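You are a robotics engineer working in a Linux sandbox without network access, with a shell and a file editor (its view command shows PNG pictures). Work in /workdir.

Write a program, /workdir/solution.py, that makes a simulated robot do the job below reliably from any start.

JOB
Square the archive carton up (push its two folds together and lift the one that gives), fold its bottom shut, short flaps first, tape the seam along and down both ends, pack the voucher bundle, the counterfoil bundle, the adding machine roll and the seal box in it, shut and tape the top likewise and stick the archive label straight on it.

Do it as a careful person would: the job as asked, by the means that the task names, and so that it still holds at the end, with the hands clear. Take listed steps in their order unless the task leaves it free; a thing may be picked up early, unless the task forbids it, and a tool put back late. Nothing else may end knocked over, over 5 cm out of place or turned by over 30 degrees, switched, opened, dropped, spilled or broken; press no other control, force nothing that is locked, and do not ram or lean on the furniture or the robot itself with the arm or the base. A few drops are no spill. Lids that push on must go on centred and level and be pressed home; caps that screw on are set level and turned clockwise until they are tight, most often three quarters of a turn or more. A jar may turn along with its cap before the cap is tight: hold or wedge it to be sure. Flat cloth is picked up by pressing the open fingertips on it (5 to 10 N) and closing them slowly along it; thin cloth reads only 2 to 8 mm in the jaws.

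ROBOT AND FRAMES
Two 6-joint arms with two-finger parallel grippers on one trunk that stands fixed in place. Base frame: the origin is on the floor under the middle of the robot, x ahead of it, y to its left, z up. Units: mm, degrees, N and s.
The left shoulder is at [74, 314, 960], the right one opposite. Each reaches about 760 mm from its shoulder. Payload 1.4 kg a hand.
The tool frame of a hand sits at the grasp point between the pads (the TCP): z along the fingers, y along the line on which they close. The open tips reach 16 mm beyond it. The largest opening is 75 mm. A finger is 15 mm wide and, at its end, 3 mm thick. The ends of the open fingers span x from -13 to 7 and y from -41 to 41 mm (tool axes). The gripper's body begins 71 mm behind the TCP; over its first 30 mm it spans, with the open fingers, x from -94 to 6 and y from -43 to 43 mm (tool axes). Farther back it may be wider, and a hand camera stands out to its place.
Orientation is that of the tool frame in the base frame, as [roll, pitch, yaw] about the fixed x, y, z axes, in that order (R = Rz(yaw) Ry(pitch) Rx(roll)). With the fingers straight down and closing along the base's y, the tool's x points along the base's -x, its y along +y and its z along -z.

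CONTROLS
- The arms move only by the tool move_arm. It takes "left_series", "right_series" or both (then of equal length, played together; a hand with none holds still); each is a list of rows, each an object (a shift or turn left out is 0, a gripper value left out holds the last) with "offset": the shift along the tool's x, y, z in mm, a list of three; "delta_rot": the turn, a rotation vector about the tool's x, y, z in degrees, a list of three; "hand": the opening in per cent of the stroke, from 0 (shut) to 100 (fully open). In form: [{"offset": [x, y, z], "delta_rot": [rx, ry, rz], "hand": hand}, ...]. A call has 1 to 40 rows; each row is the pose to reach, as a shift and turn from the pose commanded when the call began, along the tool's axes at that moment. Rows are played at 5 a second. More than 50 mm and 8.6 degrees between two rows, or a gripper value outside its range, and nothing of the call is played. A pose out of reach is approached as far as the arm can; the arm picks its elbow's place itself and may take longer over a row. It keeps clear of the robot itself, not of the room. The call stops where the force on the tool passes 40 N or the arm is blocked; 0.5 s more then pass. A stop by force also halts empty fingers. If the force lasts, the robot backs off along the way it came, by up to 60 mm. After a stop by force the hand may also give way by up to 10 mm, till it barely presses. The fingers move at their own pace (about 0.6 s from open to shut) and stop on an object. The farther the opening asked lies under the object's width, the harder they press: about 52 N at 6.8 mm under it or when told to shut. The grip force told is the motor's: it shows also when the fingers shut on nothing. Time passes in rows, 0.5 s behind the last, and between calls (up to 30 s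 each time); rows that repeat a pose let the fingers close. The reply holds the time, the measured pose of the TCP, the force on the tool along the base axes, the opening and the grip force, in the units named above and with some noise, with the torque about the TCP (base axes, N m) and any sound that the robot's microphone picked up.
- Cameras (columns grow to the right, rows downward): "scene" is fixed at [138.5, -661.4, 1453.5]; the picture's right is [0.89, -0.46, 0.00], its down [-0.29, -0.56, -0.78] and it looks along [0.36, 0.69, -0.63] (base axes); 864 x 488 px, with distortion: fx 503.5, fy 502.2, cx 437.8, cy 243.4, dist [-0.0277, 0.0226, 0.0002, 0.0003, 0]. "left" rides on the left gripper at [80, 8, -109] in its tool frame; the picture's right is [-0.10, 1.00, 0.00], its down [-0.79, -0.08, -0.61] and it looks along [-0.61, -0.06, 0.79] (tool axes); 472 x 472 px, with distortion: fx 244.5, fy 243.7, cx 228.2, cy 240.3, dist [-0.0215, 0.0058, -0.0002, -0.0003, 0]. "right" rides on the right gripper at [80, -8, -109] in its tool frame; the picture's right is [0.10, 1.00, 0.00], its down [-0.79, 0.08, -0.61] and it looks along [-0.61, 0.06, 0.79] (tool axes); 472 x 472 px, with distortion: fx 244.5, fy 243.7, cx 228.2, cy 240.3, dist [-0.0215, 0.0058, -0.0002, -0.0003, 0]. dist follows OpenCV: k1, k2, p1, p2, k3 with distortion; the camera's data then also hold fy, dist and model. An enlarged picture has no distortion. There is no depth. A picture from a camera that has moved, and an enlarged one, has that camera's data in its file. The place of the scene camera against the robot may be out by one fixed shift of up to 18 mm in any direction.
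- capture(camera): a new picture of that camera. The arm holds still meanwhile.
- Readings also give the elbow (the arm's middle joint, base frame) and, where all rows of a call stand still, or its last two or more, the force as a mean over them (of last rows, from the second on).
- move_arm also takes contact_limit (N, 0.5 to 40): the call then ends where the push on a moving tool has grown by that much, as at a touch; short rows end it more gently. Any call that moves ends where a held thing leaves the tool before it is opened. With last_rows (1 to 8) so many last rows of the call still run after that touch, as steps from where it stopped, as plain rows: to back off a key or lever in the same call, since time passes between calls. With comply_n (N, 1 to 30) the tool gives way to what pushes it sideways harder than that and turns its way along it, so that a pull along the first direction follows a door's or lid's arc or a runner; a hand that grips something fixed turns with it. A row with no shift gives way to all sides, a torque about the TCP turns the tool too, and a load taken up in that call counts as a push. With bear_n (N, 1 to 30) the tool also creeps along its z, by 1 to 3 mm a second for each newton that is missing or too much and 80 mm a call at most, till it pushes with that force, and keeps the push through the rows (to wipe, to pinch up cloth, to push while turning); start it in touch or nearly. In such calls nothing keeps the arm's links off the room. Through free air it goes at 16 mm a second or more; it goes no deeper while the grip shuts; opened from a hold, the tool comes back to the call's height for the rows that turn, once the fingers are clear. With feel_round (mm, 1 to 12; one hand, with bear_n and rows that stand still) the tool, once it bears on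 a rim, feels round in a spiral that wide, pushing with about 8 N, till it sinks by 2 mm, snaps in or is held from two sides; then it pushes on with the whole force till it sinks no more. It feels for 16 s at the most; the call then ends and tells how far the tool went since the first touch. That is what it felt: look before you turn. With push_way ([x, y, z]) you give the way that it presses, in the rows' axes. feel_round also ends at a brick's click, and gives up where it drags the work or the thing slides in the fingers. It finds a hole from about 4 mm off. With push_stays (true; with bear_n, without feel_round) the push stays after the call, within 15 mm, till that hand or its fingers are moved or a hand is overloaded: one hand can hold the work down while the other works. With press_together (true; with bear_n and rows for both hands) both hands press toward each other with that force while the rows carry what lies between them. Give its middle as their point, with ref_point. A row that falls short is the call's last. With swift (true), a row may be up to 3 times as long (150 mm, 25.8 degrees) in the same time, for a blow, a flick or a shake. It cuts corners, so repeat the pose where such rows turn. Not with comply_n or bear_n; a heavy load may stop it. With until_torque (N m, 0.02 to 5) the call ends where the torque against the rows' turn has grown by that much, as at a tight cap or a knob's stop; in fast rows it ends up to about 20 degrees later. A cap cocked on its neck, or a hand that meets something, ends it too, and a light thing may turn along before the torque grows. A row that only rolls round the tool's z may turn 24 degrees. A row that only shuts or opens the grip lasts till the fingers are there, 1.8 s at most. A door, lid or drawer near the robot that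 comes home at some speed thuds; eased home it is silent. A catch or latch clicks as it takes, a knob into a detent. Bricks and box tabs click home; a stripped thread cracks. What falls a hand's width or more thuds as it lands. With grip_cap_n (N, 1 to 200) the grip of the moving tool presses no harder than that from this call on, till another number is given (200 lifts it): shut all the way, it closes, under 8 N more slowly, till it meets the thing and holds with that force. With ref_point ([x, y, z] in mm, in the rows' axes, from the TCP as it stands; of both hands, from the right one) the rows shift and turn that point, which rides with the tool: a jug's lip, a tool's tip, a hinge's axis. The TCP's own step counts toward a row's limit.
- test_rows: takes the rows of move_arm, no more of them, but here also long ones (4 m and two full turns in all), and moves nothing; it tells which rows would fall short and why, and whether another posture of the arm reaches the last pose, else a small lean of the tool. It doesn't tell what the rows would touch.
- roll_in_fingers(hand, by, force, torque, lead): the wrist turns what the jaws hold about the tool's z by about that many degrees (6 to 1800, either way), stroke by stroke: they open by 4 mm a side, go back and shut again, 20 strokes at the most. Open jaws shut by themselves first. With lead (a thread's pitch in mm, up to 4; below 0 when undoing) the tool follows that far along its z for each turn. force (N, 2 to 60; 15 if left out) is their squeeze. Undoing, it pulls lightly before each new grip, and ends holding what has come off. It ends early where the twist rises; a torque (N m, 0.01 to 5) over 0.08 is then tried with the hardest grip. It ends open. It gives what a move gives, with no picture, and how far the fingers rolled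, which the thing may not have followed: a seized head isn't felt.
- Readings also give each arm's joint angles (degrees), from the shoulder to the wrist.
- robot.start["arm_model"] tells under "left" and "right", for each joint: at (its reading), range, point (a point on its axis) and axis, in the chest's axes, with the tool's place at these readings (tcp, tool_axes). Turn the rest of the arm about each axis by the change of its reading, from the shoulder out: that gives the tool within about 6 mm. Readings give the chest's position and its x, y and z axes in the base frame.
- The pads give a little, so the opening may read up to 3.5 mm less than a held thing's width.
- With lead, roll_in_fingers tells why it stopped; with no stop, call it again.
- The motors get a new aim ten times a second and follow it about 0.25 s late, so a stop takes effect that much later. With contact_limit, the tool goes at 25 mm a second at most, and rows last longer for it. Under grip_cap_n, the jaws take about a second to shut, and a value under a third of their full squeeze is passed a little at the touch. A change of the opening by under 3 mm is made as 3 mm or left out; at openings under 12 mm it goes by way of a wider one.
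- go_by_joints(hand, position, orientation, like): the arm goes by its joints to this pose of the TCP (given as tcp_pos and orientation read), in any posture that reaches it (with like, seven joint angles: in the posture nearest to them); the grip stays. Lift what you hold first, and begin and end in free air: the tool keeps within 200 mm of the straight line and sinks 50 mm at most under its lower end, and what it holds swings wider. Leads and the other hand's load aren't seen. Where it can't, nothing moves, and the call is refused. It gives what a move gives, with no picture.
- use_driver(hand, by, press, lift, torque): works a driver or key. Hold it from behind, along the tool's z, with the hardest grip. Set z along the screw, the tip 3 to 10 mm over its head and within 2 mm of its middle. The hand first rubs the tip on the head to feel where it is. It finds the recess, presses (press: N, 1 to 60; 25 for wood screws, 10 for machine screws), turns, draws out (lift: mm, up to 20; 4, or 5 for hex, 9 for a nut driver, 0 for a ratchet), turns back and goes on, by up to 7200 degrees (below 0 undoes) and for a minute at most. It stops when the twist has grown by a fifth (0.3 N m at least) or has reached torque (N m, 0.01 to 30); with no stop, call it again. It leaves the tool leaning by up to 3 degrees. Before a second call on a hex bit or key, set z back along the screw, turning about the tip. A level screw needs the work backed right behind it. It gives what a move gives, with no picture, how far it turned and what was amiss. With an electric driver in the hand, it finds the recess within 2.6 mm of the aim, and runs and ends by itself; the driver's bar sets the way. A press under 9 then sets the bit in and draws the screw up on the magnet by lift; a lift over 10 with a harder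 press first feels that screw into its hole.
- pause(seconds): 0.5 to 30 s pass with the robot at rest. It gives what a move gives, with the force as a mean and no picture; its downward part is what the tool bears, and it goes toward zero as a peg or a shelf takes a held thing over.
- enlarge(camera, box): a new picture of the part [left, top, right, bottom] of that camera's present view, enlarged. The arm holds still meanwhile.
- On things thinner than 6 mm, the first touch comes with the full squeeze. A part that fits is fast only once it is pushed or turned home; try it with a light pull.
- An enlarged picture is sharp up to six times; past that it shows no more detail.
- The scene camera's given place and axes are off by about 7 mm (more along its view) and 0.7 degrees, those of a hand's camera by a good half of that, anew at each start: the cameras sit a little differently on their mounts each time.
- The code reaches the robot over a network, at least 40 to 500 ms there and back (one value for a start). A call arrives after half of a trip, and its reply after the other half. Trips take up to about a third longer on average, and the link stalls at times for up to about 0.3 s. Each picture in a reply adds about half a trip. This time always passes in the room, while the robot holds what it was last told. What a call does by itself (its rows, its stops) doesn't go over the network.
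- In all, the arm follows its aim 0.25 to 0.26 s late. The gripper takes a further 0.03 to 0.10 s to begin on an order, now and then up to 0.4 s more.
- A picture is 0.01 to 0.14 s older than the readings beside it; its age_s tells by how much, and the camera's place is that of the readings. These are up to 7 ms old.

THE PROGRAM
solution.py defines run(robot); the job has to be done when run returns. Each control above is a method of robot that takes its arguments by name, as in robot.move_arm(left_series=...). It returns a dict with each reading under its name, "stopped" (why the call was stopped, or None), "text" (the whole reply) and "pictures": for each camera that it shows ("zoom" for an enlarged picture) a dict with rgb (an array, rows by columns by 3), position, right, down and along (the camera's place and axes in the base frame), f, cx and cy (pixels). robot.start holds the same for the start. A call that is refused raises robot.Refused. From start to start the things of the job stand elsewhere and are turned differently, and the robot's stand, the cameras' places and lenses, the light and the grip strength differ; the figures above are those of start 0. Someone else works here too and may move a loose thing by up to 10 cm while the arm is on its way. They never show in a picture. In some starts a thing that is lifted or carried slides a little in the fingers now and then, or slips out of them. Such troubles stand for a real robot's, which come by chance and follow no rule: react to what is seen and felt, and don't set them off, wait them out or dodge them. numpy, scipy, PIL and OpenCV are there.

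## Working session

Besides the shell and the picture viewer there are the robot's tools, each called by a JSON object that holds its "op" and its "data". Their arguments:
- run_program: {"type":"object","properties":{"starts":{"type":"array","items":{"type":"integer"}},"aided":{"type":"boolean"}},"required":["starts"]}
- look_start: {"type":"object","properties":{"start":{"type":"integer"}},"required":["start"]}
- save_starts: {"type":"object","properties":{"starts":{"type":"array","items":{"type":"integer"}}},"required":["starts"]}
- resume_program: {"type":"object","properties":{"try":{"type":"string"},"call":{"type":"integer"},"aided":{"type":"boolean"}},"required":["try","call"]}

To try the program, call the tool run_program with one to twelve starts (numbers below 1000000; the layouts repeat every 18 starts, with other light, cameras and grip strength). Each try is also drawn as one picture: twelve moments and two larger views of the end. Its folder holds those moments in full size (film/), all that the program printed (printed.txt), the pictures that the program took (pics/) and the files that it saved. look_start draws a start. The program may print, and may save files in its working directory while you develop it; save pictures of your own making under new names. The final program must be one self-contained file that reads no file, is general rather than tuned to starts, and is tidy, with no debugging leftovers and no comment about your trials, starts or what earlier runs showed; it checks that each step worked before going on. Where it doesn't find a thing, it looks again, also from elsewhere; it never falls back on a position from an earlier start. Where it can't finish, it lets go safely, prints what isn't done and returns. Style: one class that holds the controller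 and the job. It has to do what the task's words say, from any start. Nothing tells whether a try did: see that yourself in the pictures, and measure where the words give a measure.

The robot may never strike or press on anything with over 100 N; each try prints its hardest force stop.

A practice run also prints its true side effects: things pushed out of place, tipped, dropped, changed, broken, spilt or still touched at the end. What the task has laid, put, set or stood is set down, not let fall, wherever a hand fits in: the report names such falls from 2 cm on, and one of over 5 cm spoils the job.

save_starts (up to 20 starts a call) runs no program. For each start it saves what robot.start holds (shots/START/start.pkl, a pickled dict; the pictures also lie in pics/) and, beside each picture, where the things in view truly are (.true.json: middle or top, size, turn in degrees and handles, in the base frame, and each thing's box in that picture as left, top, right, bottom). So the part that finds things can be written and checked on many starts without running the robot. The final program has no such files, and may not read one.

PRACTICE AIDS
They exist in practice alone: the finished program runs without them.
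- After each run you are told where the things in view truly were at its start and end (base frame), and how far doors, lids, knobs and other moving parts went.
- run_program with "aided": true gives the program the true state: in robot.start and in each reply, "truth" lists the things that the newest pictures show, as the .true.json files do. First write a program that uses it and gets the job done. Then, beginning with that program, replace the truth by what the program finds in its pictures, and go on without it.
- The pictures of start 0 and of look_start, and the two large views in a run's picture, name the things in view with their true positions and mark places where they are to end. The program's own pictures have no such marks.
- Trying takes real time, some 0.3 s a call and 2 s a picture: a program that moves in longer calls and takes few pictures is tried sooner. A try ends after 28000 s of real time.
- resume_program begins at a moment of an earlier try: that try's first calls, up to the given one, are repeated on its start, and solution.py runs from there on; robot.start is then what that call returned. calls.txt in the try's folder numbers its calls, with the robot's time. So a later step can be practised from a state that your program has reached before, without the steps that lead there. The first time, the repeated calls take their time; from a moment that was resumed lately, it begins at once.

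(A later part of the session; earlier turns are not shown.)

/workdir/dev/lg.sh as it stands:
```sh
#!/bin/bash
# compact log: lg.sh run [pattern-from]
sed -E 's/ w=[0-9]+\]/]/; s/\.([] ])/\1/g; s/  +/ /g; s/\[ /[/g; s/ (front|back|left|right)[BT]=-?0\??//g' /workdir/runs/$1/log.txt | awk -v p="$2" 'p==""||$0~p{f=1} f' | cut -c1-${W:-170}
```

{"op": "run_program", "data": {"starts": [54,55,56,58,60,61,66,69], "aided": true}}

```text
start 54: the program ran to its end; ended at 548 s after 320 calls; force stops 0; side effects: none; picture: runs/085_start54/film.png
truly, at the start (base frame, mm): archive carton middle [497.0, 48.0, 752.0], turned -114.0 degrees; voucher bundle middle [446.0, 282.0, 776.0], turned -93.0 degrees; archive carton inside top [461.0, 65.0, 828.0], turned -114.0 degrees; counterfoil bundle middle [643.0, 273.0, 774.0], turned -93.0 degrees; adding machine roll middle [546.0, 322.0, 781.0], turned -93.0 degrees; seal box middle [542.0, 234.0, 777.0], turned -93.0 degrees; archive label middle [403.0, -369.0, 837.0], turned -90.0 degrees; archive carton back bottom flap middle [359.0, -53.0, 761.0], turned to 0.0 degrees (shut 90.0, open 0.0); archive carton back wall middle [435.0, -88.0, 761.0], turned to 178.0 degrees (shut 90.0, open 0.0); archive carton front bottom flap middle [421.0, 83.0, 752.0], turned to 0.0 degrees (shut 90.0, open 0.0); archive carton left bottom flap middle [439.0, 113.0, 758.0], turned to 0.0 degrees (shut 90.0, open 0.0); archive carton back top flap middle [512.0, -123.0, 761.0], turned to 0.0 degrees (shut 90.0, open 0.0); archive carton left wall middle [512.0, 80.0, 758.0], turned to 2.0 degrees (shut 90.0, open 0.0); archive carton front top flap middle [574.0, 14.0, 752.0], turned to 0.0 degrees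 (shut 90.0, open 0.0); label feeder middle [429.0, -369.0, 799.0], turned -90.0 degrees; stationery drawer middle [464.0, 0.0, 637.0], slid to 0.0 (shut 0.0, open 270.0)
truly, at the end (base frame, mm): archive carton middle [505.0, -35.0, 797.0], turned -90.0 degrees; voucher bundle middle [446.0, 282.0, 776.0], turned -93.0 degrees; archive carton inside top [428.0, -35.0, 758.0], turned -90.0 degrees; counterfoil bundle middle [643.0, 273.0, 774.0], turned -93.0 degrees; adding machine roll middle [546.0, 322.0, 781.0], turned -93.0 degrees; seal box middle [542.0, 234.0, 777.0], turned -93.0 degrees; archive label middle [403.0, -369.0, 837.0], turned -90.0 degrees; label feeder middle [429.0, -369.0, 799.0], turned -90.0 degrees; tape board middle [485.0, -439.0, 764.0], turned -90.0 degrees; archive carton right top flap middle [428.0, -150.0, 877.0], turned to -0.0 degrees (shut 90.0, open 0.0); goods board middle [547.0, 278.0, 764.0], turned -93.0 degrees; red tape gun middle [552.0, -440.0, 791.0], turned -90.0 degrees; archive carton right wall middle [428.0, -150.0, 797.0], turned to 87.4 degrees (shut 90.0, open 0.0); archive carton left top flap middle [429.0, 74.0, 877.0], turned to -0.0 degrees (shut 90.0, open 0.0); archive carton left wall middle [429.0, 74.0, 797.0], turned to 87.4 degrees (shut 90.0, open 0.0); archive carton right bottom flap middle [426.0, -112.0, 756.0], turned to 90.0 degrees (shut 90.0, open 0.0)
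truly, parts that move: archive carton back bottom flap turns from 90 (shut) to 0 (open) degrees: 0 at the start, -6.7 to 90.3 on the way, 90.3 at the end; archive carton back wall turns from 90 (shut) to 0 (open) degrees: 178 at the start, 45 to 178 on the way, 92.6 at the end; archive carton front bottom flap turns from 90 (shut) to 0 (open) degrees: 0 at the start, 0 to 90.4 on the way, 90.3 at the end; archive carton left bottom flap turns from 90 (shut) to 0 (open) degrees: 0 at the start, 0 to 162.7 on the way, 90 at the end; archive carton back top flap turns from 90 (shut) to 0 (open) degrees: 0 at the start, 0 to 2.2 on the way, 1.3 at the end; archive carton left wall turns from 90 (shut) to 0 (open) degrees: 2 at the start, 2 to 135 on the way, 87.4 at the end; archive carton front top flap turns from 90 (shut) to 0 (open) degrees: 0 at the start, -7.4 to 5.4 on the way, 1.1 at the end; stationery drawer slides from 0 (shut) to 270 (open) mm: 0 at the start, 0 to 0 on the way, 0 at the end
Trouble: the voucher bundle does not stay in its place
Trouble: the voucher bundle does not stay in its place
Trouble: the voucher bundle does not stay in its place
FAIL in pack RuntimeError('the voucher bundle does not stay in its place')

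start 55: the program ran to its end; ended at 835 s after 432 calls; force stops 0; side effects: none; picture: runs/085_start55/film.png
truly, at the start (base frame, mm): archive carton middle [472.0, -55.0, 752.0], turned -85.0 degrees; voucher bundle middle [394.0, 182.0, 776.0], turned -87.0 degrees; archive carton inside top [432.0, -59.0, 828.0], turned -85.0 degrees; counterfoil bundle middle [592.0, 191.0, 774.0], turned -87.0 degrees; adding machine roll middle [491.0, 231.0, 781.0], turned -87.0 degrees; seal box middle [495.0, 143.0, 777.0], turned -87.0 degrees; archive label middle [398.0, -451.0, 837.0], turned -86.0 degrees; archive carton front bottom flap middle [388.0, -62.0, 752.0], turned to 0.0 degrees (shut 90.0, open 0.0); archive carton left bottom flap middle [389.0, -27.0, 758.0], turned to 0.0 degrees (shut 90.0, open 0.0); archive carton back bottom flap middle [400.0, -212.0, 761.0], turned to 0.0 degrees (shut 90.0, open 0.0); archive carton left wall middle [469.0, -20.0, 758.0], turned to 2.0 degrees (shut 90.0, open 0.0); archive carton back wall middle [484.0, -205.0, 761.0], turned to 178.0 degrees (shut 90.0, open 0.0); archive carton left top flap middle [548.0, -14.0, 758.0], turned to 0.0 degrees (shut 90.0, open 0.0); archive carton front top flap middle [555.0, -49.0, 752.0], turned to 0.0 degrees (shut 90.0, open 0.0); archive carton back top flap middle [567.0, -198.0, 761.0], turned to 0.0 degrees (shut 90.0, open 0.0); stationery drawer middle [464.0, -100.0, 637.0], slid to 0.0 (shut 0.0, open 270.0)
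truly, at the end (base frame, mm): archive carton middle [525.0, -47.0, 797.0], turned -91.0 degrees; archive label middle [444.0, -45.0, 845.0], turned -1.0 degrees; label feeder middle [424.0, -450.0, 799.0], turned -86.0 degrees; tape board middle [484.0, -516.0, 764.0], turned -86.0 degrees; archive carton right wall middle [446.0, -160.0, 797.0], turned to 87.4 degrees (shut 90.0, open 0.0); archive carton right top flap middle [445.0, -122.0, 839.0], turned to 90.5 degrees (shut 90.0, open 0.0); red tape gun middle [545.0, -516.0, 791.0], turned -88.0 degrees; goods board middle [496.0, 187.0, 764.0], turned -87.0 degrees; archive carton back top flap middle [410.0, -50.0, 843.0], turned to 90.3 degrees (shut 90.0, open 0.0); archive carton back wall middle [372.0, -49.0, 797.0], turned to 92.6 degrees (shut 90.0, open 0.0); archive carton left wall middle [451.0, 64.0, 797.0], turned to 87.4 degrees (shut 90.0, open 0.0); archive carton front top flap middle [487.0, -46.0, 843.0], turned to 90.2 degrees (shut 90.0, open 0.0); archive carton left top flap middle [452.0, 26.0, 839.0], turned to 89.9 degrees (shut 90.0, open 0.0); archive carton left bottom flap middle [452.0, 26.0, 755.0], turned to 89.7 degrees (shut 90.0, open 0.0); stationery drawer middle [464.0, -100.0, 637.0], slid to 0.0 (shut 0.0, open 270.0)
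truly, parts that move: archive carton front bottom flap turns from 90 (shut) to 0 (open) degrees: 0 at the start, 0 to 90.4 on the way, 90 at the end; archive carton left bottom flap turns from 90 (shut) to 0 (open) degrees: 0 at the start, 0 to 162.5 on the way, 89.7 at the end; archive carton back bottom flap turns from 90 (shut) to 0 (open) degrees: 0 at the start, -7.3 to 90.4 on the way, 90 at the end; archive carton left wall turns from 90 (shut) to 0 (open) degrees: 2 at the start, 2 to 135 on the way, 87.4 at the end; archive carton back wall turns from 90 (shut) to 0 (open) degrees: 178 at the start, 45 to 178 on the way, 92.6 at the end; archive carton left top flap turns from 90 (shut) to 0 (open) degrees: 0 at the start, -1.5 to 106.1 on the way, 89.9 at the end; archive carton front top flap turns from 90 (shut) to 0 (open) degrees: 0 at the start, -6.3 to 90.3 on the way, 90.2 at the end; archive carton back top flap turns from 90 (shut) to 0 (open) degrees: 0 at the start, 0 to 90.3 on the way, 90.3 at the end

start 56: the program ran to its end; ended at 799 s after 436 calls; force stops 0; side effects: none; picture: runs/085_start56/film.png
truly, at the start (base frame, mm): archive carton middle [495.0, 0.0, 752.0], turned -84.0 degrees; voucher bundle middle [424.0, 219.0, 776.0], turned -88.0 degrees; archive carton inside top [456.0, -4.0, 828.0], turned -84.0 degrees; counterfoil bundle middle [622.0, 227.0, 774.0], turned -88.0 degrees; adding machine roll middle [522.0, 267.0, 781.0], turned -88.0 degrees; seal box middle [525.0, 179.0, 777.0], turned -88.0 degrees; archive label middle [443.0, -396.0, 837.0], turned -90.0 degrees; label feeder middle [469.0, -396.0, 799.0], turned -90.0 degrees; tape board middle [524.0, -466.0, 764.0],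 turned -90.0 degrees; red tape gun middle [589.0, -467.0, 791.0], turned -90.0 degrees; archive carton right bottom flap middle [434.0, -192.0, 754.0], turned to -0.0 degrees (shut 90.0, open 0.0); archive carton back bottom flap middle [427.0, -158.0, 761.0], turned to 0.0 degrees (shut 90.0, open 0.0); archive carton back wall middle [510.0, -149.0, 761.0], turned to 178.0 degrees (shut 90.0, open 0.0); goods board middle [526.0, 223.0, 764.0], turned -88.0 degrees
truly, at the end (base frame, mm): archive carton middle [547.0, -32.0, 797.0], turned -92.0 degrees; archive label middle [467.0, -28.0, 845.0], turned -2.0 degrees; label feeder middle [469.0, -396.0, 799.0], turned -90.0 degrees; tape board middle [524.0, -466.0, 764.0], turned -90.0 degrees; archive carton right wall middle [466.0, -143.0, 797.0], turned to 87.6 degrees (shut 90.0, open 0.0); goods board middle [526.0, 223.0, 764.0], turned -88.0 degrees; archive carton right top flap middle [466.0, -105.0, 839.0], turned to 90.0 degrees (shut 90.0, open 0.0); red tape gun middle [583.0, -472.0, 791.0], turned -90.0 degrees; archive carton left wall middle [475.0, 80.0, 797.0], turned to 87.6 degrees (shut 90.0, open 0.0); archive carton back top flap middle [432.0, -33.0, 843.0], turned to 90.3 degrees (shut 90.0, open 0.0); archive carton left top flap middle [475.0, 42.0, 839.0], turned to 89.9 degrees (shut 90.0, open 0.0); archive carton back wall middle [393.0, -31.0, 797.0], turned to 92.4 degrees (shut 90.0, open 0.0); archive carton front top flap middle [509.0, -30.0, 843.0], turned to 90.2 degrees (shut 90.0, open 0.0); archive carton left bottom flap middle [475.0, 42.0, 755.0], turned to 89.7 degrees (shut 90.0, open 0.0)
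truly, parts that move: archive carton right bottom flap turns from 90 (shut) to 0 (open) degrees: -0 at the start, -0 to 160.4 on the way, 89.7 at the end; archive carton back bottom flap turns from 90 (shut) to 0 (open) degrees: 0 at the start, -7.7 to 90.3 on the way, 90 at the end; archive carton back wall turns from 90 (shut) to 0 (open) degrees: 178 at the start, 45 to 178 on the way, 92.4 at the end; archive carton left bottom flap turns from 90 (shut) to 0 (open) degrees: 0 at the start, 0 to 162.7 on the way, 89.7 at the end; archive carton front bottom flap turns from 90 (shut) to 0 (open) degrees: 0 at the start, 0 to 90.4 on the way, 90 at the end; archive carton left wall turns from 90 (shut) to 0 (open) degrees: 2 at the start, 2 to 135 on the way, 87.6 at the end; archive carton right top flap turns from 90 (shut) to 0 (open) degrees: -0 at the start, -0 to 154.8 on the way, 90 at the end; archive carton back top flap turns from 90 (shut) to 0 (open) degrees: 0 at the start, 0 to 90.3 on the way, 90.3 at the end
Trouble: stopped in row 2 (right hand): the arm was blocked (hand on something outside); the commanded pose is now the measured one

start 58: the program ran to its end; ended at 814 s after 441 calls; force stops 0; side effects: none; picture: runs/085_start58/film.png
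truly, at the start (base frame, mm): archive carton middle [530.0, 140.0, 752.0], turned -90.0 degrees; voucher bundle middle [443.0, 370.0, 776.0], turned -90.0 degrees; archive carton inside top [490.0, 140.0, 828.0], turned -90.0 degrees; counterfoil bundle middle [641.0, 370.0, 774.0], turned -90.0 degrees; adding machine roll middle [542.0, 414.0, 781.0], turned -90.0 degrees; seal box middle [542.0, 326.0, 777.0], turned -90.0 degrees; archive label middle [463.0, -250.0, 837.0], turned -90.0 degrees; archive carton back bottom flap middle [446.0, -10.0, 761.0], turned to 0.0 degrees (shut 90.0, open 0.0); archive carton right bottom flap middle [450.0, -45.0, 754.0], turned to -0.0 degrees (shut 90.0, open 0.0); archive carton front bottom flap middle [446.0, 140.0, 752.0], turned to 0.0 degrees (shut 90.0, open 0.0); archive carton back wall middle [530.0, -10.0, 761.0], turned to 178.0 degrees (shut 90.0, open 0.0); archive carton left bottom flap middle [450.0, 175.0, 758.0], turned to 0.0 degrees (shut 90.0, open 0.0); label feeder middle [489.0, -250.0, 799.0], turned -90.0 degrees; archive carton left wall middle [530.0, 175.0, 758.0], turned to 2.0 degrees (shut 90.0, open 0.0); archive carton back top flap middle [614.0, -10.0, 761.0], turned to 0.0 degrees (shut 90.0, open 0.0); stationery drawer middle [514.0, 100.0, 637.0], slid to 0.0 (shut 0.0, open 270.0)
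truly, at the end (base frame, mm): archive carton middle [567.0, -14.0, 797.0], turned -92.0 degrees; archive label middle [486.0, -12.0, 845.0], turned -1.0 degrees; label feeder middle [489.0, -250.0, 799.0], turned -90.0 degrees; goods board middle [545.0, 370.0, 764.0], turned -90.0 degrees; tape board middle [545.0, -320.0, 764.0], turned -90.0 degrees; red tape gun middle [606.0, -321.0, 791.0], turned -89.0 degrees; archive carton right wall middle [486.0, -126.0, 797.0], turned to 87.4 degrees (shut 90.0, open 0.0); archive carton right top flap middle [486.0, -88.0, 839.0], turned to 90.4 degrees (shut 90.0, open 0.0); archive carton left wall middle [493.0, 97.0, 797.0], turned to 87.4 degrees (shut 90.0, open 0.0); archive carton left top flap middle [494.0, 59.0, 839.0], turned to 89.9 degrees (shut 90.0, open 0.0); archive carton back top flap middle [451.0, -16.0, 843.0], turned to 90.3 degrees (shut 90.0, open 0.0); archive carton back wall middle [413.0, -15.0, 797.0], turned to 92.6 degrees (shut 90.0, open 0.0); archive carton left bottom flap middle [494.0, 59.0, 755.0], turned to 89.7 degrees (shut 90.0, open 0.0); archive carton front top flap middle [529.0, -12.0, 843.0], turned to 90.2 degrees (shut 90.0, open 0.0)
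truly, parts that move: archive carton back bottom flap turns from 90 (shut) to 0 (open) degrees: 0 at the start, -5.9 to 90.3 on the way, 90 at the end; archive carton right bottom flap turns from 90 (shut) to 0 (open) degrees: -0 at the start, -0 to 161.5 on the way, 89.7 at the end; archive carton front bottom flap turns from 90 (shut) to 0 (open) degrees: 0 at the start, 0 to 90.4 on the way, 90 at the end; archive carton back wall turns from 90 (shut) to 0 (open) degrees: 178 at the start, 45 to 178 on the way, 92.6 at the end; archive carton left bottom flap turns from 90 (shut) to 0 (open) degrees: 0 at the start, 0 to 162.1 on the way, 89.7 at the end; archive carton left wall turns from 90 (shut) to 0 (open) degrees: 2 at the start, 2 to 135 on the way, 87.4 at the end; archive carton back top flap turns from 90 (shut) to 0 (open) degrees: 0 at the start, -1.6 to 90.3 on the way, 90.3 at the end; stationery drawer slides from 0 (shut) to 270 (open) mm: 0 at the start, 0 to 0 on the way, 0 at the end

start 60: the program ran to its end; ended at 826 s after 402 calls; force stops 0; side effects: archive carton back top is still touched; picture: runs/085_start60/film.png
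truly, at the start (base frame, mm): archive carton middle [480.0, 90.0, 752.0], turned -90.0 degrees; voucher bundle middle [393.0, 320.0, 776.0], turned -90.0 degrees; archive carton inside top [440.0, 90.0, 828.0], turned -90.0 degrees; counterfoil bundle middle [591.0, 320.0, 774.0], turned -90.0 degrees; adding machine roll middle [492.0, 364.0, 781.0], turned -90.0 degrees; seal box middle [492.0, 276.0, 777.0], turned -90.0 degrees; archive label middle [413.0, -300.0, 837.0], turned -90.0 degrees; label feeder middle [439.0, -300.0, 799.0], turned -90.0 degrees; tape board middle [495.0, -370.0, 764.0], turned -90.0 degrees; red tape gun middle [559.0, -372.0, 791.0], turned -90.0 degrees; archive carton right bottom flap middle [400.0, -95.0, 754.0], turned to -0.0 degrees (shut 90.0, open 0.0); archive carton back bottom flap middle [396.0, -60.0, 761.0], turned to 0.0 degrees (shut 90.0, open 0.0); archive carton right wall middle [480.0, -95.0, 754.0], turned to 2.0 degrees (shut 90.0, open 0.0); goods board middle [495.0, 320.0, 764.0], turned -90.0 degrees; archive carton back wall middle [480.0, -60.0, 761.0], turned to 178.0 degrees (shut 90.0, open 0.0)
truly, at the end (base frame, mm): archive carton middle [294.0, -59.0, 794.0], turned -6.0 degrees; archive label middle [413.0, -300.0, 837.0], turned -90.0 degrees; archive carton back top flap middle [265.0, -197.0, 871.0], turned to 22.4 degrees (shut 90.0, open 0.0); archive carton right top flap middle [349.0, -144.0, 852.0], turned to 90.2 degrees (shut 90.0, open 0.0); archive carton right wall middle [397.0, -147.0, 821.0], turned to 87.5 degrees (shut 90.0, open 0.0); archive carton front top flap middle [273.0, -64.0, 874.0], turned to 10.0 degrees (shut 90.0, open 0.0); archive carton back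 wall middle [284.0, -212.0, 793.0], turned to 92.5 degrees (shut 90.0, open 0.0); label feeder middle [439.0, -300.0, 799.0], turned -90.0 degrees; archive carton left top flap middle [207.0, -126.0, 817.0], turned to 87.4 degrees (shut 90.0, open 0.0); archive carton front bottom flap middle [302.0, -97.0, 749.0], turned to 89.8 degrees (shut 90.0, open 0.0); archive carton left wall middle [181.0, -124.0, 765.0], turned to 87.5 degrees (shut 90.0, open 0.0); tape board middle [495.0, -370.0, 764.0], turned -90.0 degrees; goods board middle [495.0, 320.0, 764.0], turned -90.0 degrees; red tape gun middle [556.0, -373.0, 791.0], turned -90.0 degrees; stationery drawer middle [464.0, 50.0, 637.0], slid to 0.0 (shut 0.0, open 270.0)
truly, parts that move: archive carton right bottom flap turns from 90 (shut) to 0 (open) degrees: -0 at the start, -0 to 162.9 on the way, 89.7 at the end; archive carton back bottom flap turns from 90 (shut) to 0 (open) degrees: 0 at the start, -7.5 to 90.4 on the way, 89.8 at the end; archive carton right wall turns from 90 (shut) to 0 (open) degrees: 2 at the start, 2 to 91.7 on the way, 87.5 at the end; archive carton back wall turns from 90 (shut) to 0 (open) degrees: 178 at the start, 45 to 178 on the way, 92.5 at the end; archive carton left bottom flap turns from 90 (shut) to 0 (open) degrees: 0 at the start, 0 to 163.5 on the way, 89.7 at the end; archive carton front bottom flap turns from 90 (shut) to 0 (open) degrees: 0 at the start, 0 to 90.4 on the way, 89.8 at the end; archive carton left wall turns from 90 (shut) to 0 (open) degrees: 2 at the start, 2 to 135 on the way, 87.5 at the end; archive carton left top flap turns from 90 (shut) to 0 (open) degrees: 0 at the start, -1.3 to 108.9 on the way, 87.4 at the end
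Trouble: stopped in row 2 (right hand): the arm was blocked; the commanded pose is now the measured one
FAIL in tape_top RuntimeError('the carton is not to be seen')

start 61: the program ran to its end; ended at 761 s after 430 calls; force stops 0; side effects: none; picture: runs/085_start61/film.png
truly, at the start (base frame, mm): archive carton middle [431.0, 0.0, 752.0], turned -85.0 degrees; voucher bundle middle [439.0, 308.0, 776.0], turned -100.0 degrees; archive carton inside top [392.0, -4.0, 828.0], turned -85.0 degrees; counterfoil bundle middle [634.0, 274.0, 774.0], turned -100.0 degrees; adding machine roll middle [544.0, 334.0, 781.0], turned -100.0 degrees; seal box middle [528.0, 248.0, 777.0], turned -100.0 degrees; archive label middle [405.0, -364.0, 837.0], turned -88.0 degrees; label feeder middle [431.0, -363.0, 799.0], turned -88.0 degrees; tape board middle [489.0, -432.0, 764.0], turned -88.0 degrees; archive carton left bottom flap middle [348.0, 27.0, 758.0], turned to 0.0 degrees (shut 90.0, open 0.0); archive carton left wall middle [428.0, 35.0, 758.0], turned to 2.0 degrees (shut 90.0, open 0.0); goods board middle [539.0, 291.0, 764.0], turned -100.0 degrees; archive carton right bottom flap middle [369.0, -192.0, 754.0], turned to -0.0 degrees (shut 90.0, open 0.0); red tape gun middle [553.0, -431.0, 791.0], turned -88.0 degrees; archive carton front bottom flap middle [348.0, -8.0, 752.0], turned to 0.0 degrees (shut 90.0, open 0.0); archive carton back bottom flap middle [362.0, -157.0, 761.0], turned to 0.0 degrees (shut 90.0, open 0.0)
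truly, at the end (base frame, mm): archive carton middle [538.0, -29.0, 797.0], turned -90.0 degrees; counterfoil bundle middle [435.0, -16.0, 768.0], turned -90.0 degrees; archive label middle [459.0, -26.0, 845.0], turned 0.0 degrees; label feeder middle [431.0, -363.0, 799.0], turned -88.0 degrees; tape board middle [489.0, -432.0, 764.0], turned -88.0 degrees; red tape gun middle [555.0, -433.0, 791.0], turned -90.0 degrees; goods board middle [539.0, 291.0, 764.0], turned -100.0 degrees; archive carton right wall middle [461.0, -144.0, 797.0], turned to 87.4 degrees (shut 90.0, open 0.0); archive carton right top flap middle [459.0, -106.0, 839.0], turned to 90.3 degrees (shut 90.0, open 0.0); archive carton left wall middle [462.0, 80.0, 797.0], turned to 87.4 degrees (shut 90.0, open 0.0); archive carton back top flap middle [423.0, -35.0, 843.0], turned to 90.2 degrees (shut 90.0, open 0.0); archive carton left top flap middle [463.0, 42.0, 839.0], turned to 89.9 degrees (shut 90.0, open 0.0); archive carton back wall middle [384.0, -35.0, 797.0], turned to 92.6 degrees (shut 90.0, open 0.0); archive carton front top flap middle [500.0, -29.0, 843.0], turned to 90.1 degrees (shut 90.0, open 0.0)
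truly, parts that move: archive carton left bottom flap turns from 90 (shut) to 0 (open) degrees: 0 at the start, 0 to 163.7 on the way, 89.7 at the end; archive carton left wall turns from 90 (shut) to 0 (open) degrees: 2 at the start, 2 to 135 on the way, 87.4 at the end; archive carton right bottom flap turns from 90 (shut) to 0 (open) degrees: -0 at the start, -0 to 162 on the way, 89.7 at the end; archive carton front bottom flap turns from 90 (shut) to 0 (open) degrees: 0 at the start, 0 to 90.4 on the way, 90 at the end; archive carton back bottom flap turns from 90 (shut) to 0 (open) degrees: 0 at the start, -6.8 to 90.3 on the way, 90 at the end; archive carton back wall turns from 90 (shut) to 0 (open) degrees: 178 at the start, 45 to 178 on the way, 92.6 at the end; archive carton back top flap turns from 90 (shut) to 0 (open) degrees: 0 at the start, -0.1 to 90.3 on the way, 90.2 at the end; archive carton right top flap turns from 90 (shut) to 0 (open) degrees: -0 at the start, -0 to 161.2 on the way, 90.3 at the end

start 66: the program ran to its end; ended at 778 s after 392 calls; force stops 0; side effects: archive carton front top is still touched; picture: runs/085_start66/film.png
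truly, at the start (base frame, mm): archive carton middle [480.0, -10.0, 752.0], turned -90.0 degrees; voucher bundle middle [424.0, 220.0, 776.0], turned -89.0 degrees; archive carton inside top [440.0, -10.0, 828.0], turned -90.0 degrees; counterfoil bundle middle [622.0, 222.0, 774.0], turned -89.0 degrees; adding machine roll middle [523.0, 265.0, 781.0], turned -89.0 degrees; seal box middle [523.0, 177.0, 777.0], turned -89.0 degrees; archive label middle [413.0, -400.0, 837.0], turned -90.0 degrees; archive carton back bottom flap middle [396.0, -160.0, 761.0], turned to 0.0 degrees (shut 90.0, open 0.0); archive carton front bottom flap middle [396.0, -10.0, 752.0], turned to 0.0 degrees (shut 90.0, open 0.0); archive carton right bottom flap middle [400.0, -195.0, 754.0], turned to -0.0 degrees (shut 90.0, open 0.0); archive carton left bottom flap middle [400.0, 25.0, 758.0], turned to 0.0 degrees (shut 90.0, open 0.0); archive carton back wall middle [480.0, -160.0, 761.0], turned to 178.0 degrees (shut 90.0, open 0.0); archive carton right wall middle [480.0, -195.0, 754.0], turned to 2.0 degrees (shut 90.0, open 0.0); archive carton left wall middle [480.0, 25.0, 758.0], turned to 2.0 degrees (shut 90.0, open 0.0); archive carton back top flap middle [564.0, -160.0, 761.0], turned to 0.0 degrees (shut 90.0, open 0.0); archive carton front top flap middle [564.0, -10.0, 752.0], turned to 0.0 degrees (shut 90.0, open 0.0)
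truly, at the end (base frame, mm): archive carton middle [285.0, -84.0, 791.0], turned 12.0 degrees; voucher bundle middle [292.0, -126.0, 765.0], turned 13.0 degrees; archive label middle [413.0, -400.0, 837.0], turned -90.0 degrees; archive carton back top flap middle [296.0, -219.0, 878.0], turned to 22.4 degrees (shut 90.0, open 0.0); archive carton right top flap middle [362.0, -145.0, 856.0], turned to 90.5 degrees (shut 90.0, open 0.0); archive carton front top flap middle [264.0, -92.0, 871.0], turned to 12.9 degrees (shut 90.0, open 0.0); archive carton back wall middle [322.0, -233.0, 801.0], turned to 92.5 degrees (shut 90.0, open 0.0); archive carton right wall middle [409.0, -135.0, 827.0], turned to 87.5 degrees (shut 90.0, open 0.0); archive carton left top flap middle [222.0, -172.0, 817.0], turned to 87.6 degrees (shut 90.0, open 0.0); archive carton front bottom flap middle [306.0, -121.0, 749.0], turned to 89.9 degrees (shut 90.0, open 0.0); archive carton left wall middle [199.0, -182.0, 766.0], turned to 87.5 degrees (shut 90.0, open 0.0); label feeder middle [439.0, -400.0, 799.0], turned -90.0 degrees; goods board middle [526.0, 221.0, 764.0], turned -89.0 degrees; tape board middle [495.0, -470.0, 764.0], turned -90.0 degrees; red tape gun middle [557.0, -483.0, 791.0], turned -91.0 degrees; stationery drawer middle [464.0, -50.0, 637.0], slid to 0.0 (shut 0.0, open 270.0)
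truly, parts that move: archive carton back bottom flap turns from 90 (shut) to 0 (open) degrees: 0 at the start, -6.8 to 90.4 on the way, 89.9 at the end; archive carton front bottom flap turns from 90 (shut) to 0 (open) degrees: 0 at the start, 0 to 90.4 on the way, 89.9 at the end; archive carton right bottom flap turns from 90 (shut) to 0 (open) degrees: -0 at the start, -0 to 163.1 on the way, 89.7 at the end; archive carton left bottom flap turns from 90 (shut) to 0 (open) degrees: 0 at the start, 0 to 163 on the way, 89.7 at the end; archive carton back wall turns from 90 (shut) to 0 (open) degrees: 178 at the start, 45.3 to 178 on the way, 92.5 at the end; archive carton right wall turns from 90 (shut) to 0 (open) degrees: 2 at the start, 2 to 134.7 on the way, 87.5 at the end; archive carton left wall turns from 90 (shut) to 0 (open) degrees: 2 at the start, 2 to 134.7 on the way, 87.5 at the end; archive carton back top flap turns from 90 (shut) to 0 (open) degrees: 0 at the start, 0 to 46.1 on the way, 22.4 at the end
Trouble: stopped in row 2 (right hand): the arm was blocked; the commanded pose is now the measured one
FAIL in tape_top RuntimeError('the carton is not to be seen')

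start 69: the program ran to its end; ended at 345 s after 194 calls; force stops 0; side effects: none; picture: runs/085_start69/film.png
truly, at the start (base frame, mm): archive carton middle [500.0, 95.0, 752.0], turned -71.0 degrees; voucher bundle middle [469.0, 326.0, 776.0], turned -93.0 degrees; archive carton inside top [462.0, 82.0, 828.0], turned -71.0 degrees; counterfoil bundle middle [666.0, 316.0, 774.0], turned -93.0 degrees; adding machine roll middle [570.0, 365.0, 781.0], turned -93.0 degrees; seal box middle [565.0, 277.0, 777.0], turned -93.0 degrees; archive label middle [443.0, -292.0, 837.0], turned -91.0 degrees; archive carton front bottom flap middle [421.0, 67.0, 752.0], turned to 0.0 degrees (shut 90.0, open 0.0); archive carton left bottom flap middle [413.0, 102.0, 758.0], turned to 0.0 degrees (shut 90.0, open 0.0); archive carton back bottom flap middle [469.0, -74.0, 761.0], turned to 0.0 degrees (shut 90.0, open 0.0); archive carton left wall middle [488.0, 128.0, 758.0], turned to 2.0 degrees (shut 90.0, open 0.0); archive carton back wall middle [549.0, -47.0, 761.0], turned to 178.0 degrees (shut 90.0, open 0.0); label feeder middle [469.0, -292.0, 799.0], turned -91.0 degrees; archive carton left top flap middle [564.0, 154.0, 758.0], turned to 0.0 degrees (shut 90.0, open 0.0); archive carton front top flap middle [579.0, 122.0, 752.0], turned to 0.0 degrees (shut 90.0, open 0.0); archive carton back top flap middle [628.0, -20.0, 761.0], turned to 0.0 degrees (shut 90.0, open 0.0)
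truly, at the end (base frame, mm): archive carton middle [428.0, -99.0, 871.0], turned -28.0 degrees; voucher bundle middle [469.0, 326.0, 776.0], turned -93.0 degrees; counterfoil bundle middle [666.0, 316.0, 774.0], turned -93.0 degrees; adding machine roll middle [570.0, 365.0, 781.0], turned -93.0 degrees; seal box middle [565.0, 277.0, 777.0], turned -93.0 degrees; archive label middle [443.0, -292.0, 837.0], turned -90.0 degrees; label feeder middle [469.0, -292.0, 799.0], turned -90.0 degrees; red tape gun middle [587.0, -318.0, 821.0], turned -63.0 degrees; tape board middle [524.0, -362.0, 764.0], turned -90.0 degrees; goods board middle [570.0, 321.0, 764.0], turned -93.0 degrees; archive carton left wall middle [369.0, 21.0, 871.0], turned to 87.4 degrees (shut 90.0, open 0.0); archive carton left bottom flap middle [402.0, 1.0, 913.0], turned to 91.0 degrees (shut 90.0, open 0.0); archive carton back wall middle [507.0, 33.0, 871.0], turned to 92.6 degrees (shut 90.0, open 0.0); archive carton left top flap middle [369.0, 21.0, 792.0], turned to 0.1 degrees (shut 90.0, open 0.0); archive carton back bottom flap middle [493.0, 7.0, 941.0], turned to 51.2 degrees (shut 90.0, open 0.0); archive carton front bottom flap middle [442.0, -72.0, 941.0], turned to 51.3 degrees (shut 90.0, open 0.0)
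truly, parts that move: archive carton front bottom flap turns from 90 (shut) to 0 (open) degrees: 0 at the start, 0 to 90.4 on the way, 51.3 at the end; archive carton left bottom flap turns from 90 (shut) to 0 (open) degrees: 0 at the start, 0 to 161.1 on the way, 91 at the end; archive carton back bottom flap turns from 90 (shut) to 0 (open) degrees: 0 at the start, -7.5 to 90.4 on the way, 51.2 at the end; archive carton left wall turns from 90 (shut) to 0 (open) degrees: 2 at the start, 2 to 135 on the way, 87.4 at the end; archive carton back wall turns from 90 (shut) to 0 (open) degrees: 178 at the start, 45 to 178 on the way, 92.6 at the end; archive carton left top flap turns from 90 (shut) to 0 (open) degrees: 0 at the start, 0 to 0.1 on the way, 0.1 at the end; archive carton front top flap turns from 90 (shut) to 0 (open) degrees: 0 at the start, 0 to 2 on the way, 0.9 at the end; archive carton back top flap turns from 90 (shut) to 0 (open) degrees: 0 at the start, 0 to 1.6 on the way, 0.9 at the end
Trouble: stopped in row 1 (right hand): the held thing left the tool; the commanded pose is now the measured one
Trouble: the gun is not to be seen
Trouble: the gun is not to be seen
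Trouble: the gun is not to be seen
FAIL in tape_bottom RuntimeError('the gun is not to be seen')
```

```bash
cd /workdir; for r in 085_start60 085_start66 085_start56; do echo == $r; W=140 bash dev/lg.sh $r "MARK tape_top" | grep -vE '^\[[0-9]+ t=[0-9]+\] carton' | grep -E -B9 -A5 "STOP" | grep -v TROUBLE | head -16; done; grep -n "roll(" dev/job.py | cut -c1-100
```

```text
== 085_start60
== 085_start66
== 085_start56
276:        for a, b in zip(face, np.roll(face, 1, axis=0)):
287:        inward = unit(np.cross(normal, np.roll(face, -1, axis=0) - face))
1384:        def roll(y, z, lean, push=(0, 0), on=None, firm=True):
1402:        roll(-end - 18, -46, -8)
1403:        roll(-end - 10, -46, -8)
1404:        roll(-end, -46, -8, (1.5, 0))
1405:        lid = lid @ frame(y=np.clip(roll(-end, -45, -8, (5.5, 0), wall)[0] + end, -10, 10))
1407:            roll(-end, z, -8, (5.5, 0), wall)
1408:        roll(-end, -4, -8, (.5, 0), firm=False)
1409:        roll(-end - 2, 18, -4, firm=False)
1410:        roll(-105.5, 19, 0)
1411:        roll(-104.5, 12.5, 0, (0, -1.5))
1412:        roll(-103.5, 12.5, 0, (0, -6), top)
1414:            roll(y, 12.5, 0, (1, -6), top)
1420:            roll(y, 12.5, lean, (0, -5.5), top)
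1421:        roll(107.5, 12.5, 47, (0, -1), firm=False)
1423:            if roll(end + out, -2, 47, (0, -.5), firm=False)[1] < 0:
1425:        roll(end + 2, -8, 47, (-2, 0), firm=False)
1427:            roll(end + 2, z, lean, (-6, 0), wall)
1428:        roll(end + 2, -46, 38, (-3, 0), wall)
1429:        roll(end + 4, -46, 30, (-1, 0), wall)
1430:        roll(end + 30, -30, 30, firm=False)
1431:        roll(end + 40, 40, 30)
```

View /workdir/runs/085_start60/film.png

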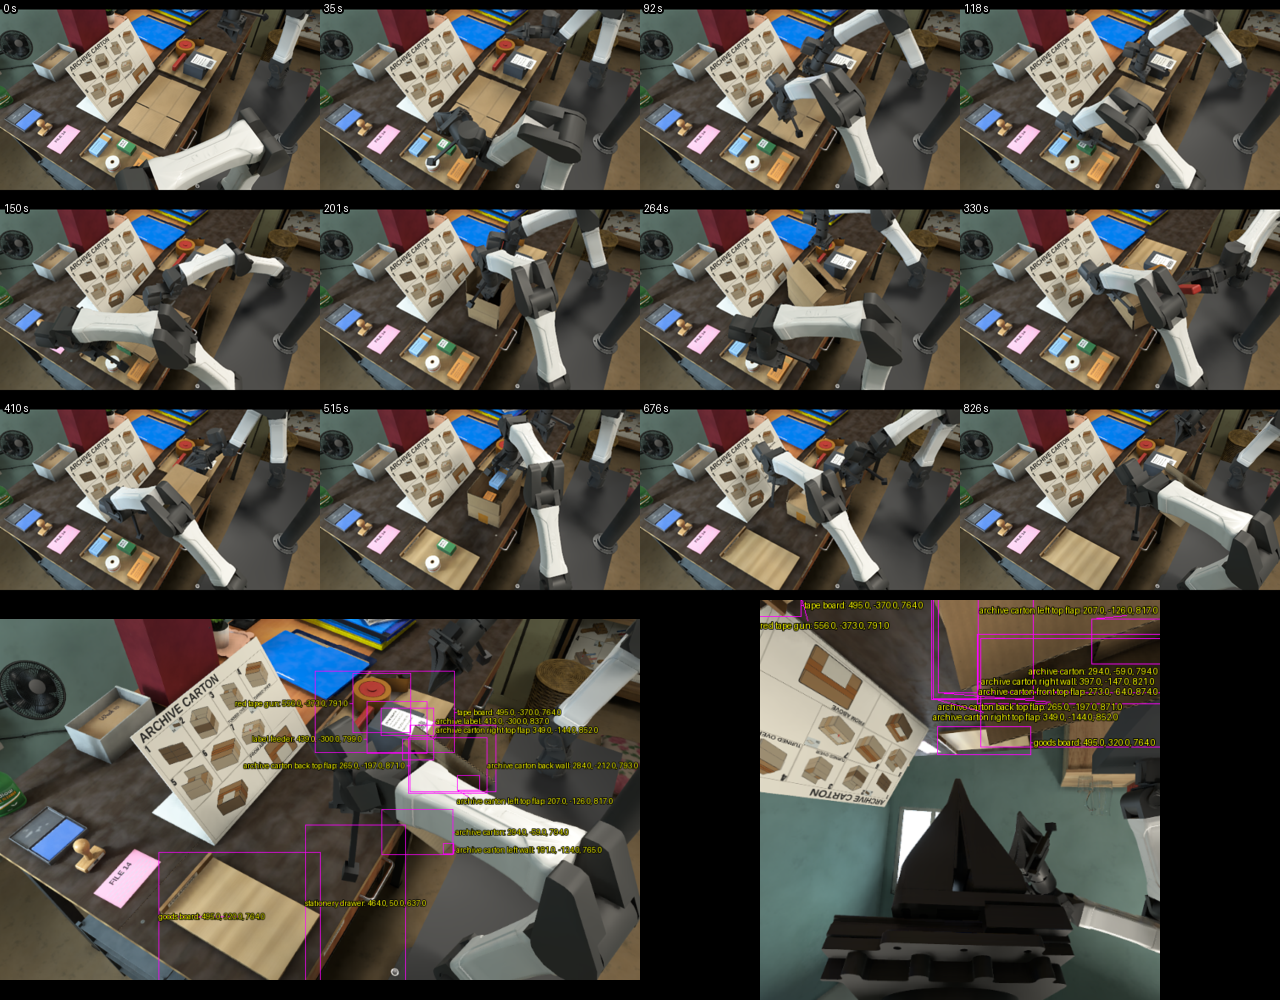

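```bash
cd /workdir; W=175 bash dev/lg.sh 085_start60 "MARK fold_top" | sed -E 's/(front|back|left|right)[BW]=[-0-9]+\?? ?//g' | head -60
```

```text
[287 t=608] MARK fold_top
[289 t=616] fold_short_flaps:1205 l p[433 94 909] lag[0 -4 -1] F[-1 1 -1] o0 r p[436 -158 908] lag[1 3 0] F[0 -2 0] o0
[289 t=616] carton [511.0, -29.0, 797.0] -90.0 90 289 backT=1 leftT=1 rightT=2 
[290 t=617] fold:1198 l p[430 71 906] lag[3 -1 -1] F[0 5 2] o0 r p[437 -135 907] lag[-1 0 -2] F[-3 -4 1] o0
[290 t=617] carton [511.0, -29.0, 797.0] -90.0 90 290 backT=1 leftT=23 rightT=22 
[291 t=618] fold:1198 l p[431 48 890] lag[3 1 3] F[1 3 4] o0 r p[436 -111 891] lag[0 -2 2] F[1 -3 4] o0
[291 t=618] carton [511.0, -29.0, 797.0] -90.0 90 291 backT=1 leftT=50 rightT=49 
[292 t=620] fold:1198 l p[431 37 868] lag[3 -4 5] F[-0 3 4] o0 r p[435 -100 869] lag[1 2 4] F[-1 -3 3] o0
[292 t=620] carton [511.0, -29.0, 797.0] -90.0 90 292 leftT=80 rightT=76 
[293 t=622] fold:1198 l p[431 31 842] lag[4 -4 11] F[-3 1 3] o0 r p[433 -98 845] lag[3 7 8] F[0 2 4] o0
[293 t=622] carton [511.0, -29.0, 797.0] -90.0 90 293 leftT=108 rightT=103 
[294 t=623] fold:1198 r p[435 -97 824] lag[1 2 1] F[-1 1 3] o0
[294 t=623] carton [511.0, -29.0, 797.0] -90.0 90 294 leftT=108 rightT=123 
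[295 t=625] fold:1198 r p[437 -110 808] lag[-1 4 1] F[-1 1 2] o0
[295 t=625] carton [511.0, -29.0, 797.0] -90.0 90 295 leftT=108 rightT=143 
[296 t=628] fold:1198 r p[436 -123 800] lag[0 3 0] F[1 2 1] o0
[296 t=628] carton [511.0, -29.0, 797.0] -90.0 90 296 leftT=108 rightT=160 
[297 t=631] fold_short_flaps:1209 r p[437 -157 936] lag[-1 0 5] F[-1 0 -1] o0
[297 t=631] carton [511.0, -29.0, 797.0] -90.0 90 297 leftT=108 rightT=90 
[299 t=636] plough:1227 r p[534 -37 915] lag[-3 -1 -7] F[-0 -0 1] o0
[299 t=636] carton [511.0, -29.0, 797.0] -90.0 90 299 leftT=108 rightT=90 
[300 t=638] plough:1230 r p[513 -37 912] lag[-3 -1 -7] F[4 -1 4] o0
[300 t=638] carton [511.0, -29.0, 797.0] -90.0 90 300 frontT=13 leftT=108 rightT=90 
[301 t=639] plough:1230 r p[503 -36 913] lag[-13 -3 -16] F[5 -1 6] o0
[301 t=639] carton [503.0, -29.0, 797.0] -91.0 90 301 frontT=15 leftT=108 rightT=90 
[302 t=641] plough:1230 r p[491 -36 909] lag[-19 -2 -27] F[1 -2 10] o0
[302 t=641] carton [503.0, -29.0, 797.0] -91.0 90 302 frontT=24 leftT=108 rightT=90 
[303 t=642] fold:1253 l p[434 56 922] lag[-0 1 1] F[0 -1 -1] o0
[303 t=642] carton [503.0, -29.0, 797.0] -91.0 90 303 frontT=24 leftT=88 rightT=90 
[305 t=649] plough:1227 l p[333 -37 923] lag[2 -0 -10] F[-2 4 4] o0
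[305 t=649] carton [503.0, -29.0, 797.0] -91.0 90 305 backT=3 frontT=24 leftT=88 rightT=90 
[306 t=650] plough:1230 l p[358 -36 917] lag[-3 -1 -7] F[-5 2 5] o0
[306 t=650] carton [503.0, -29.0, 797.0] -91.0 90 306 backT=20 frontT=25 leftT=88 rightT=90 
[307 t=652] plough:1230 l p[379 -36 905] lag[-3 -0 -4] F[-4 1 3] o0
[307 t=652] carton [503.0, -29.0, 797.0] -91.0 90 307 backT=38 frontT=25 leftT=88 rightT=90 
[308 t=653] plough:1230 l p[388 -36 897] lag[6 -0 -11] F[-9 2 9] o0
[308 t=653] carton [504.0, -30.0, 797.0] -92.0 90 308 backT=46 frontT=25 leftT=88 rightT=90 
[309 t=655] STOP move_arm stopped in row 2 (right hand): the arm was blocked; the commanded pose is now the measured one
[309 t=655] l p [388.5 -38.2 905.7] lag [0 0 0] 0.0 F [-0.4 0.9 3.5] op 0.0
[309 t=655] r p [504.5 -39.8 922.4] lag [0 0 0] 0.0 F [-0.5 -1.3 1.9] op 0.0
[309 t=655] plough:1230 l p[389 -38 906] lag[0 0 0] F[-0 1 4] o0 r p[505 -40 922] lag[0 0 0] F[-0 -1 2] o0
[309 t=655] carton [513.0, -35.0, 797.0] -94.0 90 309 backT=39 frontT=11 leftT=87 rightT=90 
[309 t=655] TROUBLE RuntimeError: stopped in row 2 (right hand): the arm was blocked; the commanded pose is now the measured one [('fold', 1255), ('fold_long_flaps', 1234), ('
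[310 t=657] let_go:1004 l p[388 -39 906] lag[1 1 0] F[-1 -0 3] o0
[310 t=657] carton [513.0, -35.0, 797.0] -94.0 90 310 backT=39 frontT=11 leftT=87 rightT=90 
[311 t=659] let_go:1008 l p[384 -15 972] lag[-5 -0 11] F[1 -0 -1] o0
[311 t=659] carton [513.0, -35.0, 797.0] -94.0 90 311 backT=22 frontT=11 leftT=87 rightT=90 
[312 t=660] let_go:1004 r p[504 -40 922] lag[0 -0 0] F[1 -0 2] o0
[312 t=660] carton [513.0, -35.0, 797.0] -94.0 90 312 backT=22 frontT=11 leftT=87 rightT=90 
[313 t=662] let_go:1008 r p[474 -64 979] lag[6 1 15] F[-3 -0 -1] o0
[313 t=662] carton [513.0, -35.0, 797.0] -94.0 90 313 backT=22 frontT=12 leftT=87 rightT=90 
[319 t=668] score 0.40 0 from guess [1.2 5.1]
[319 t=668] FOUND carton 0 [438.6 -32.7 797.3] -4.4 err [1.4 -3 ] -0.4 age 0
[319 t=668] carton [513.0, -35.0, 797.0] -94.0 90 319 backT=22 frontT=12 leftT=87 rightT=90 
[319 t=668] MARK tape_top
[321 t=678] twist:1166 l p[546 49 831] lag[-7 -1 -3] F[5 -2 -0] o0 r p[335 -114 829] lag[2 2 -1] F[-3 -1 1] o0
[321 t=678] carton [507.0, -34.0, 797.0] -91.0 90 321 backT=23 frontT=13 leftT=87 rightT=90 
[322 t=680] twist:1167 l p[546 49 831] lag[-7 -1 -3] F[2 -1 0] o0 r p[335 -114 829] lag[2 2 -1] F[-2 -1 1] o0
[322 t=680] carton [507.0, -34.0, 797.0] -91.0 90 322 backT=23 frontT=13 leftT=87 rightT=90 
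[323 t=684] twist:1168 l p[414 98 830] lag[-5 -4 -2] F[2 1 -0] o0 r p[470 -162 829] lag[-0 8 -0] F[-3 -2 0] o0
```

```bash
cd /workdir; for r in 085_start66 085_start55 085_start56 085_start58 085_start61 084_start43 083_start5 083_start8 083_start13; do echo == $r; W=175 bash dev/lg.sh $r "MARK fold_top" | sed -E 's/(front|back|left|right)[BW]=[-0-9]+\?? ?//g' | awk '/ carton \[/{sub(/.* 90 [0-9]+ /,""); print prev, "|", $0; next} {prev=$0}' | sed -n '5p;10,13p' | sed -E 's/^\[[^]]*\] [a-z_]+:[0-9]+ //' | cut -c1-170; done
```

```text
== 085_start66
l p[431 30 843] lag[5 -5 10] F[-2 1 3] o0 r p[434 -101 846] lag[2 8 7] F[-1 1 4] o0 | leftT=107 manila folder cover=0? rightT=103 white-cli
r p[536 -40 917] lag[-4 -1 -8] F[0 -1 2] o0 | leftT=109 manila folder cover=0? rightT=90 white-clip
r p[518 -40 915] lag[-6 -1 -9] F[5 -1 5] o0 | frontT=12 leftT=109 manila folder cover=0? rightT=90 
r p[503 -40 914] lag[-12 -1 -17] F[4 -0 6] o0 | frontT=17 leftT=108 manila folder cover=0? rightT=90 
r p[495 -39 911] lag[-21 -2 -30] F[1 -3 9] o0 | frontT=24 leftT=108 manila folder cover=0? rightT=90 
== 085_start55
l p[429 21 846] lag[5 -5 7] F[-1 -0 3] o0 r p[430 -108 845] lag[5 6 8] F[-1 -0 4] o0 | leftT=104 manila folder cover=0? rightT=103 white-cli
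r p[533 -51 915] lag[-3 1 -6] F[1 0 1] o0 | leftT=105 manila folder cover=0? rightT=90 white-clip
r p[516 -49 914] lag[-6 -1 -8] F[7 1 4] o0 | frontT=11 leftT=105 manila folder cover=0? rightT=90 
r p[499 -49 909] lag[-10 -1 -12] F[4 0 6] o0 | frontT=25 leftT=105 manila folder cover=0? rightT=90 
r p[485 -48 900] lag[-13 -1 -19] F[0 -3 10] o0 | frontT=37 leftT=106 manila folder cover=0? rightT=90 
== 085_start56
l p[455 38 844] lag[4 -5 9] F[-1 -1 5] o0 r p[454 -94 844] lag[4 9 8] F[0 1 3] o0 | leftT=107 rightT=104 white-clipped folder cover=0?
r p[558 -35 916] lag[-4 1 -8] F[1 -0 1] o0 | leftT=108 rightT=87 white-clipped folder cover=0?
r p[535 -34 914] lag[-1 1 -8] F[4 -0 4] o0 | frontT=11 leftT=108 rightT=87 white-clipped folder cov
r p[525 -33 912] lag[-11 0 -15] F[3 -2 7] o0 | frontT=19 leftT=108 rightT=87 white-clipped folder cov
r p[508 -33 904] lag[-12 0 -23] F[-0 -3 9] o0 | frontT=34 leftT=108 rightT=87 white-clipped folder cov
== 085_start58
l p[476 56 848] lag[1 -3 5] F[1 -1 4] o0 r p[468 -73 843] lag[4 8 10] F[-0 1 2] o0 | backT=-1 leftT=100 rightT=106 
r p[573 -15 916] lag[-4 -0 -8] F[3 0 0] o0 | backT=-1 leftT=100 rightT=90 
r p[556 -14 913] lag[-6 -1 -8] F[0 -0 4] o0 | backT=-1 frontT=11 leftT=100 rightT=90 
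r p[540 -13 910] lag[-10 -1 -14] F[6 1 5] o0 | backT=-1 frontT=24 leftT=100 rightT=90 
r p[513 -12 891] lag[-2 -2 -10] F[-1 -2 6] o0 | backT=-1 frontT=49 leftT=100 rightT=90 
== 085_start61
l p[436 34 847] lag[1 -6 6] F[-0 -1 4] o0 r p[430 -94 846] lag[7 4 7] F[1 0 3] o0 | leftT=100 rightT=101 
r p[535 -39 912] lag[-3 1 -4] F[1 -1 0] o0 | leftT=100 rightT=90 
r p[517 -37 910] lag[-5 -1 -4] F[4 -1 4] o0 | frontT=12 leftT=100 rightT=90 
r p[501 -37 907] lag[-9 -1 -10] F[4 -1 5] o0 | frontT=25 leftT=100 rightT=90 
r p[473 -37 886] lag[1 -1 -5] F[1 -2 6] o0 | frontT=51 leftT=100 rightT=90 
== 084_start43
l p[435 31 847] lag[1 -4 6] F[1 -1 4] o0 r p[431 -98 843] lag[6 7 10] F[-1 0 4] o0 | leftT=100 rightT=104 
r p[535 -38 914] lag[-3 -0 -6] F[1 -0 2] o0 | leftT=100 rightT=90 
r p[518 -36 912] lag[-5 -2 -6] F[4 -1 5] o0 | frontT=12 leftT=100 rightT=90 
r p[503 -36 908] lag[-11 -2 -11] F[5 -0 7] o0 | frontT=24 leftT=100 rightT=90 
r p[477 -35 892] lag[-3 -3 -10] F[-0 -0 7] o0 | frontT=46 leftT=100 rightT=90 
== 083_start5
l p[435 37 845] lag[1 -8 8] F[2 -1 3] o0 r p[435 -97 844] lag[2 9 9] F[-0 1 3] o0 | leftT=104 rightT=103 white-clipped folder cover=0?
r p[533 -35 914] lag[-1 -0 -5] F[1 1 1] o0 | leftT=105 rightT=88 white-clipped folder cover=0?
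r p[516 -35 912] lag[-4 -1 -6] F[4 -1 5] o0 | frontT=11 leftT=105 rightT=88 white-clipped folder co
r p[500 -35 907] lag[-9 -1 -11] F[4 -1 6] o0 | frontT=24 leftT=105 rightT=88 white-clipped folder co
r p[487 -36 901] lag[-14 -1 -20] F[3 -4 10] o0 | frontT=35 leftT=106 rightT=88 white-clipped folder co
== 083_start8
l p[435 15 843] lag[2 -8 10] F[0 -2 4] o0 r p[432 -119 845] lag[4 7 8] F[-1 -1 4] o0 | leftT=106 manila folder cover=0? navy folder cover=0? rightT=102
r p[534 -59 914] lag[-2 -1 -6] F[1 0 1] o0 | leftT=107 manila folder cover=0? navy folder cover=0? rightT=88 r
r p[518 -58 913] lag[-6 -2 -7] F[6 0 6] o0 | frontT=10 leftT=107 manila folder cover=0? navy folder cover=0? r
r p[501 -57 909] lag[-10 -3 -13] F[5 2 6] o0 | frontT=24 leftT=108 manila folder cover=0? navy folder cover=0? r
r p[489 -57 904] lag[-15 -3 -23] F[2 -2 8] o0 | frontT=34 leftT=109 manila folder cover=0? navy folder cover=0? 
== 083_start13
l p[436 22 849] lag[0 -5 4] F[1 -1 5] o0 r p[435 -106 843] lag[4 5 10] F[1 1 4] o0 | leftT=100 manila folder cover=0? navy folder cover=0? rightT=10
r p[536 -46 916] lag[-2 -1 -7] F[1 1 1] o0 | leftT=100 manila folder cover=0? navy folder cover=0? rightT=89 
r p[519 -46 915] lag[-5 -1 -9] F[4 -1 4] o0 | frontT=12 leftT=100 manila folder cover=0? navy folder cover=0? 
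r p[505 -47 911] lag[-12 -0 -14] F[3 -1 6] o0 | frontT=22 leftT=100 manila folder cover=0? navy folder cover=0? 
r p[494 -48 905] lag[-18 -1 -24] F[2 -3 10] o0 | frontT=32 leftT=100 manila folder cover=0? navy folder cover=0? 
```

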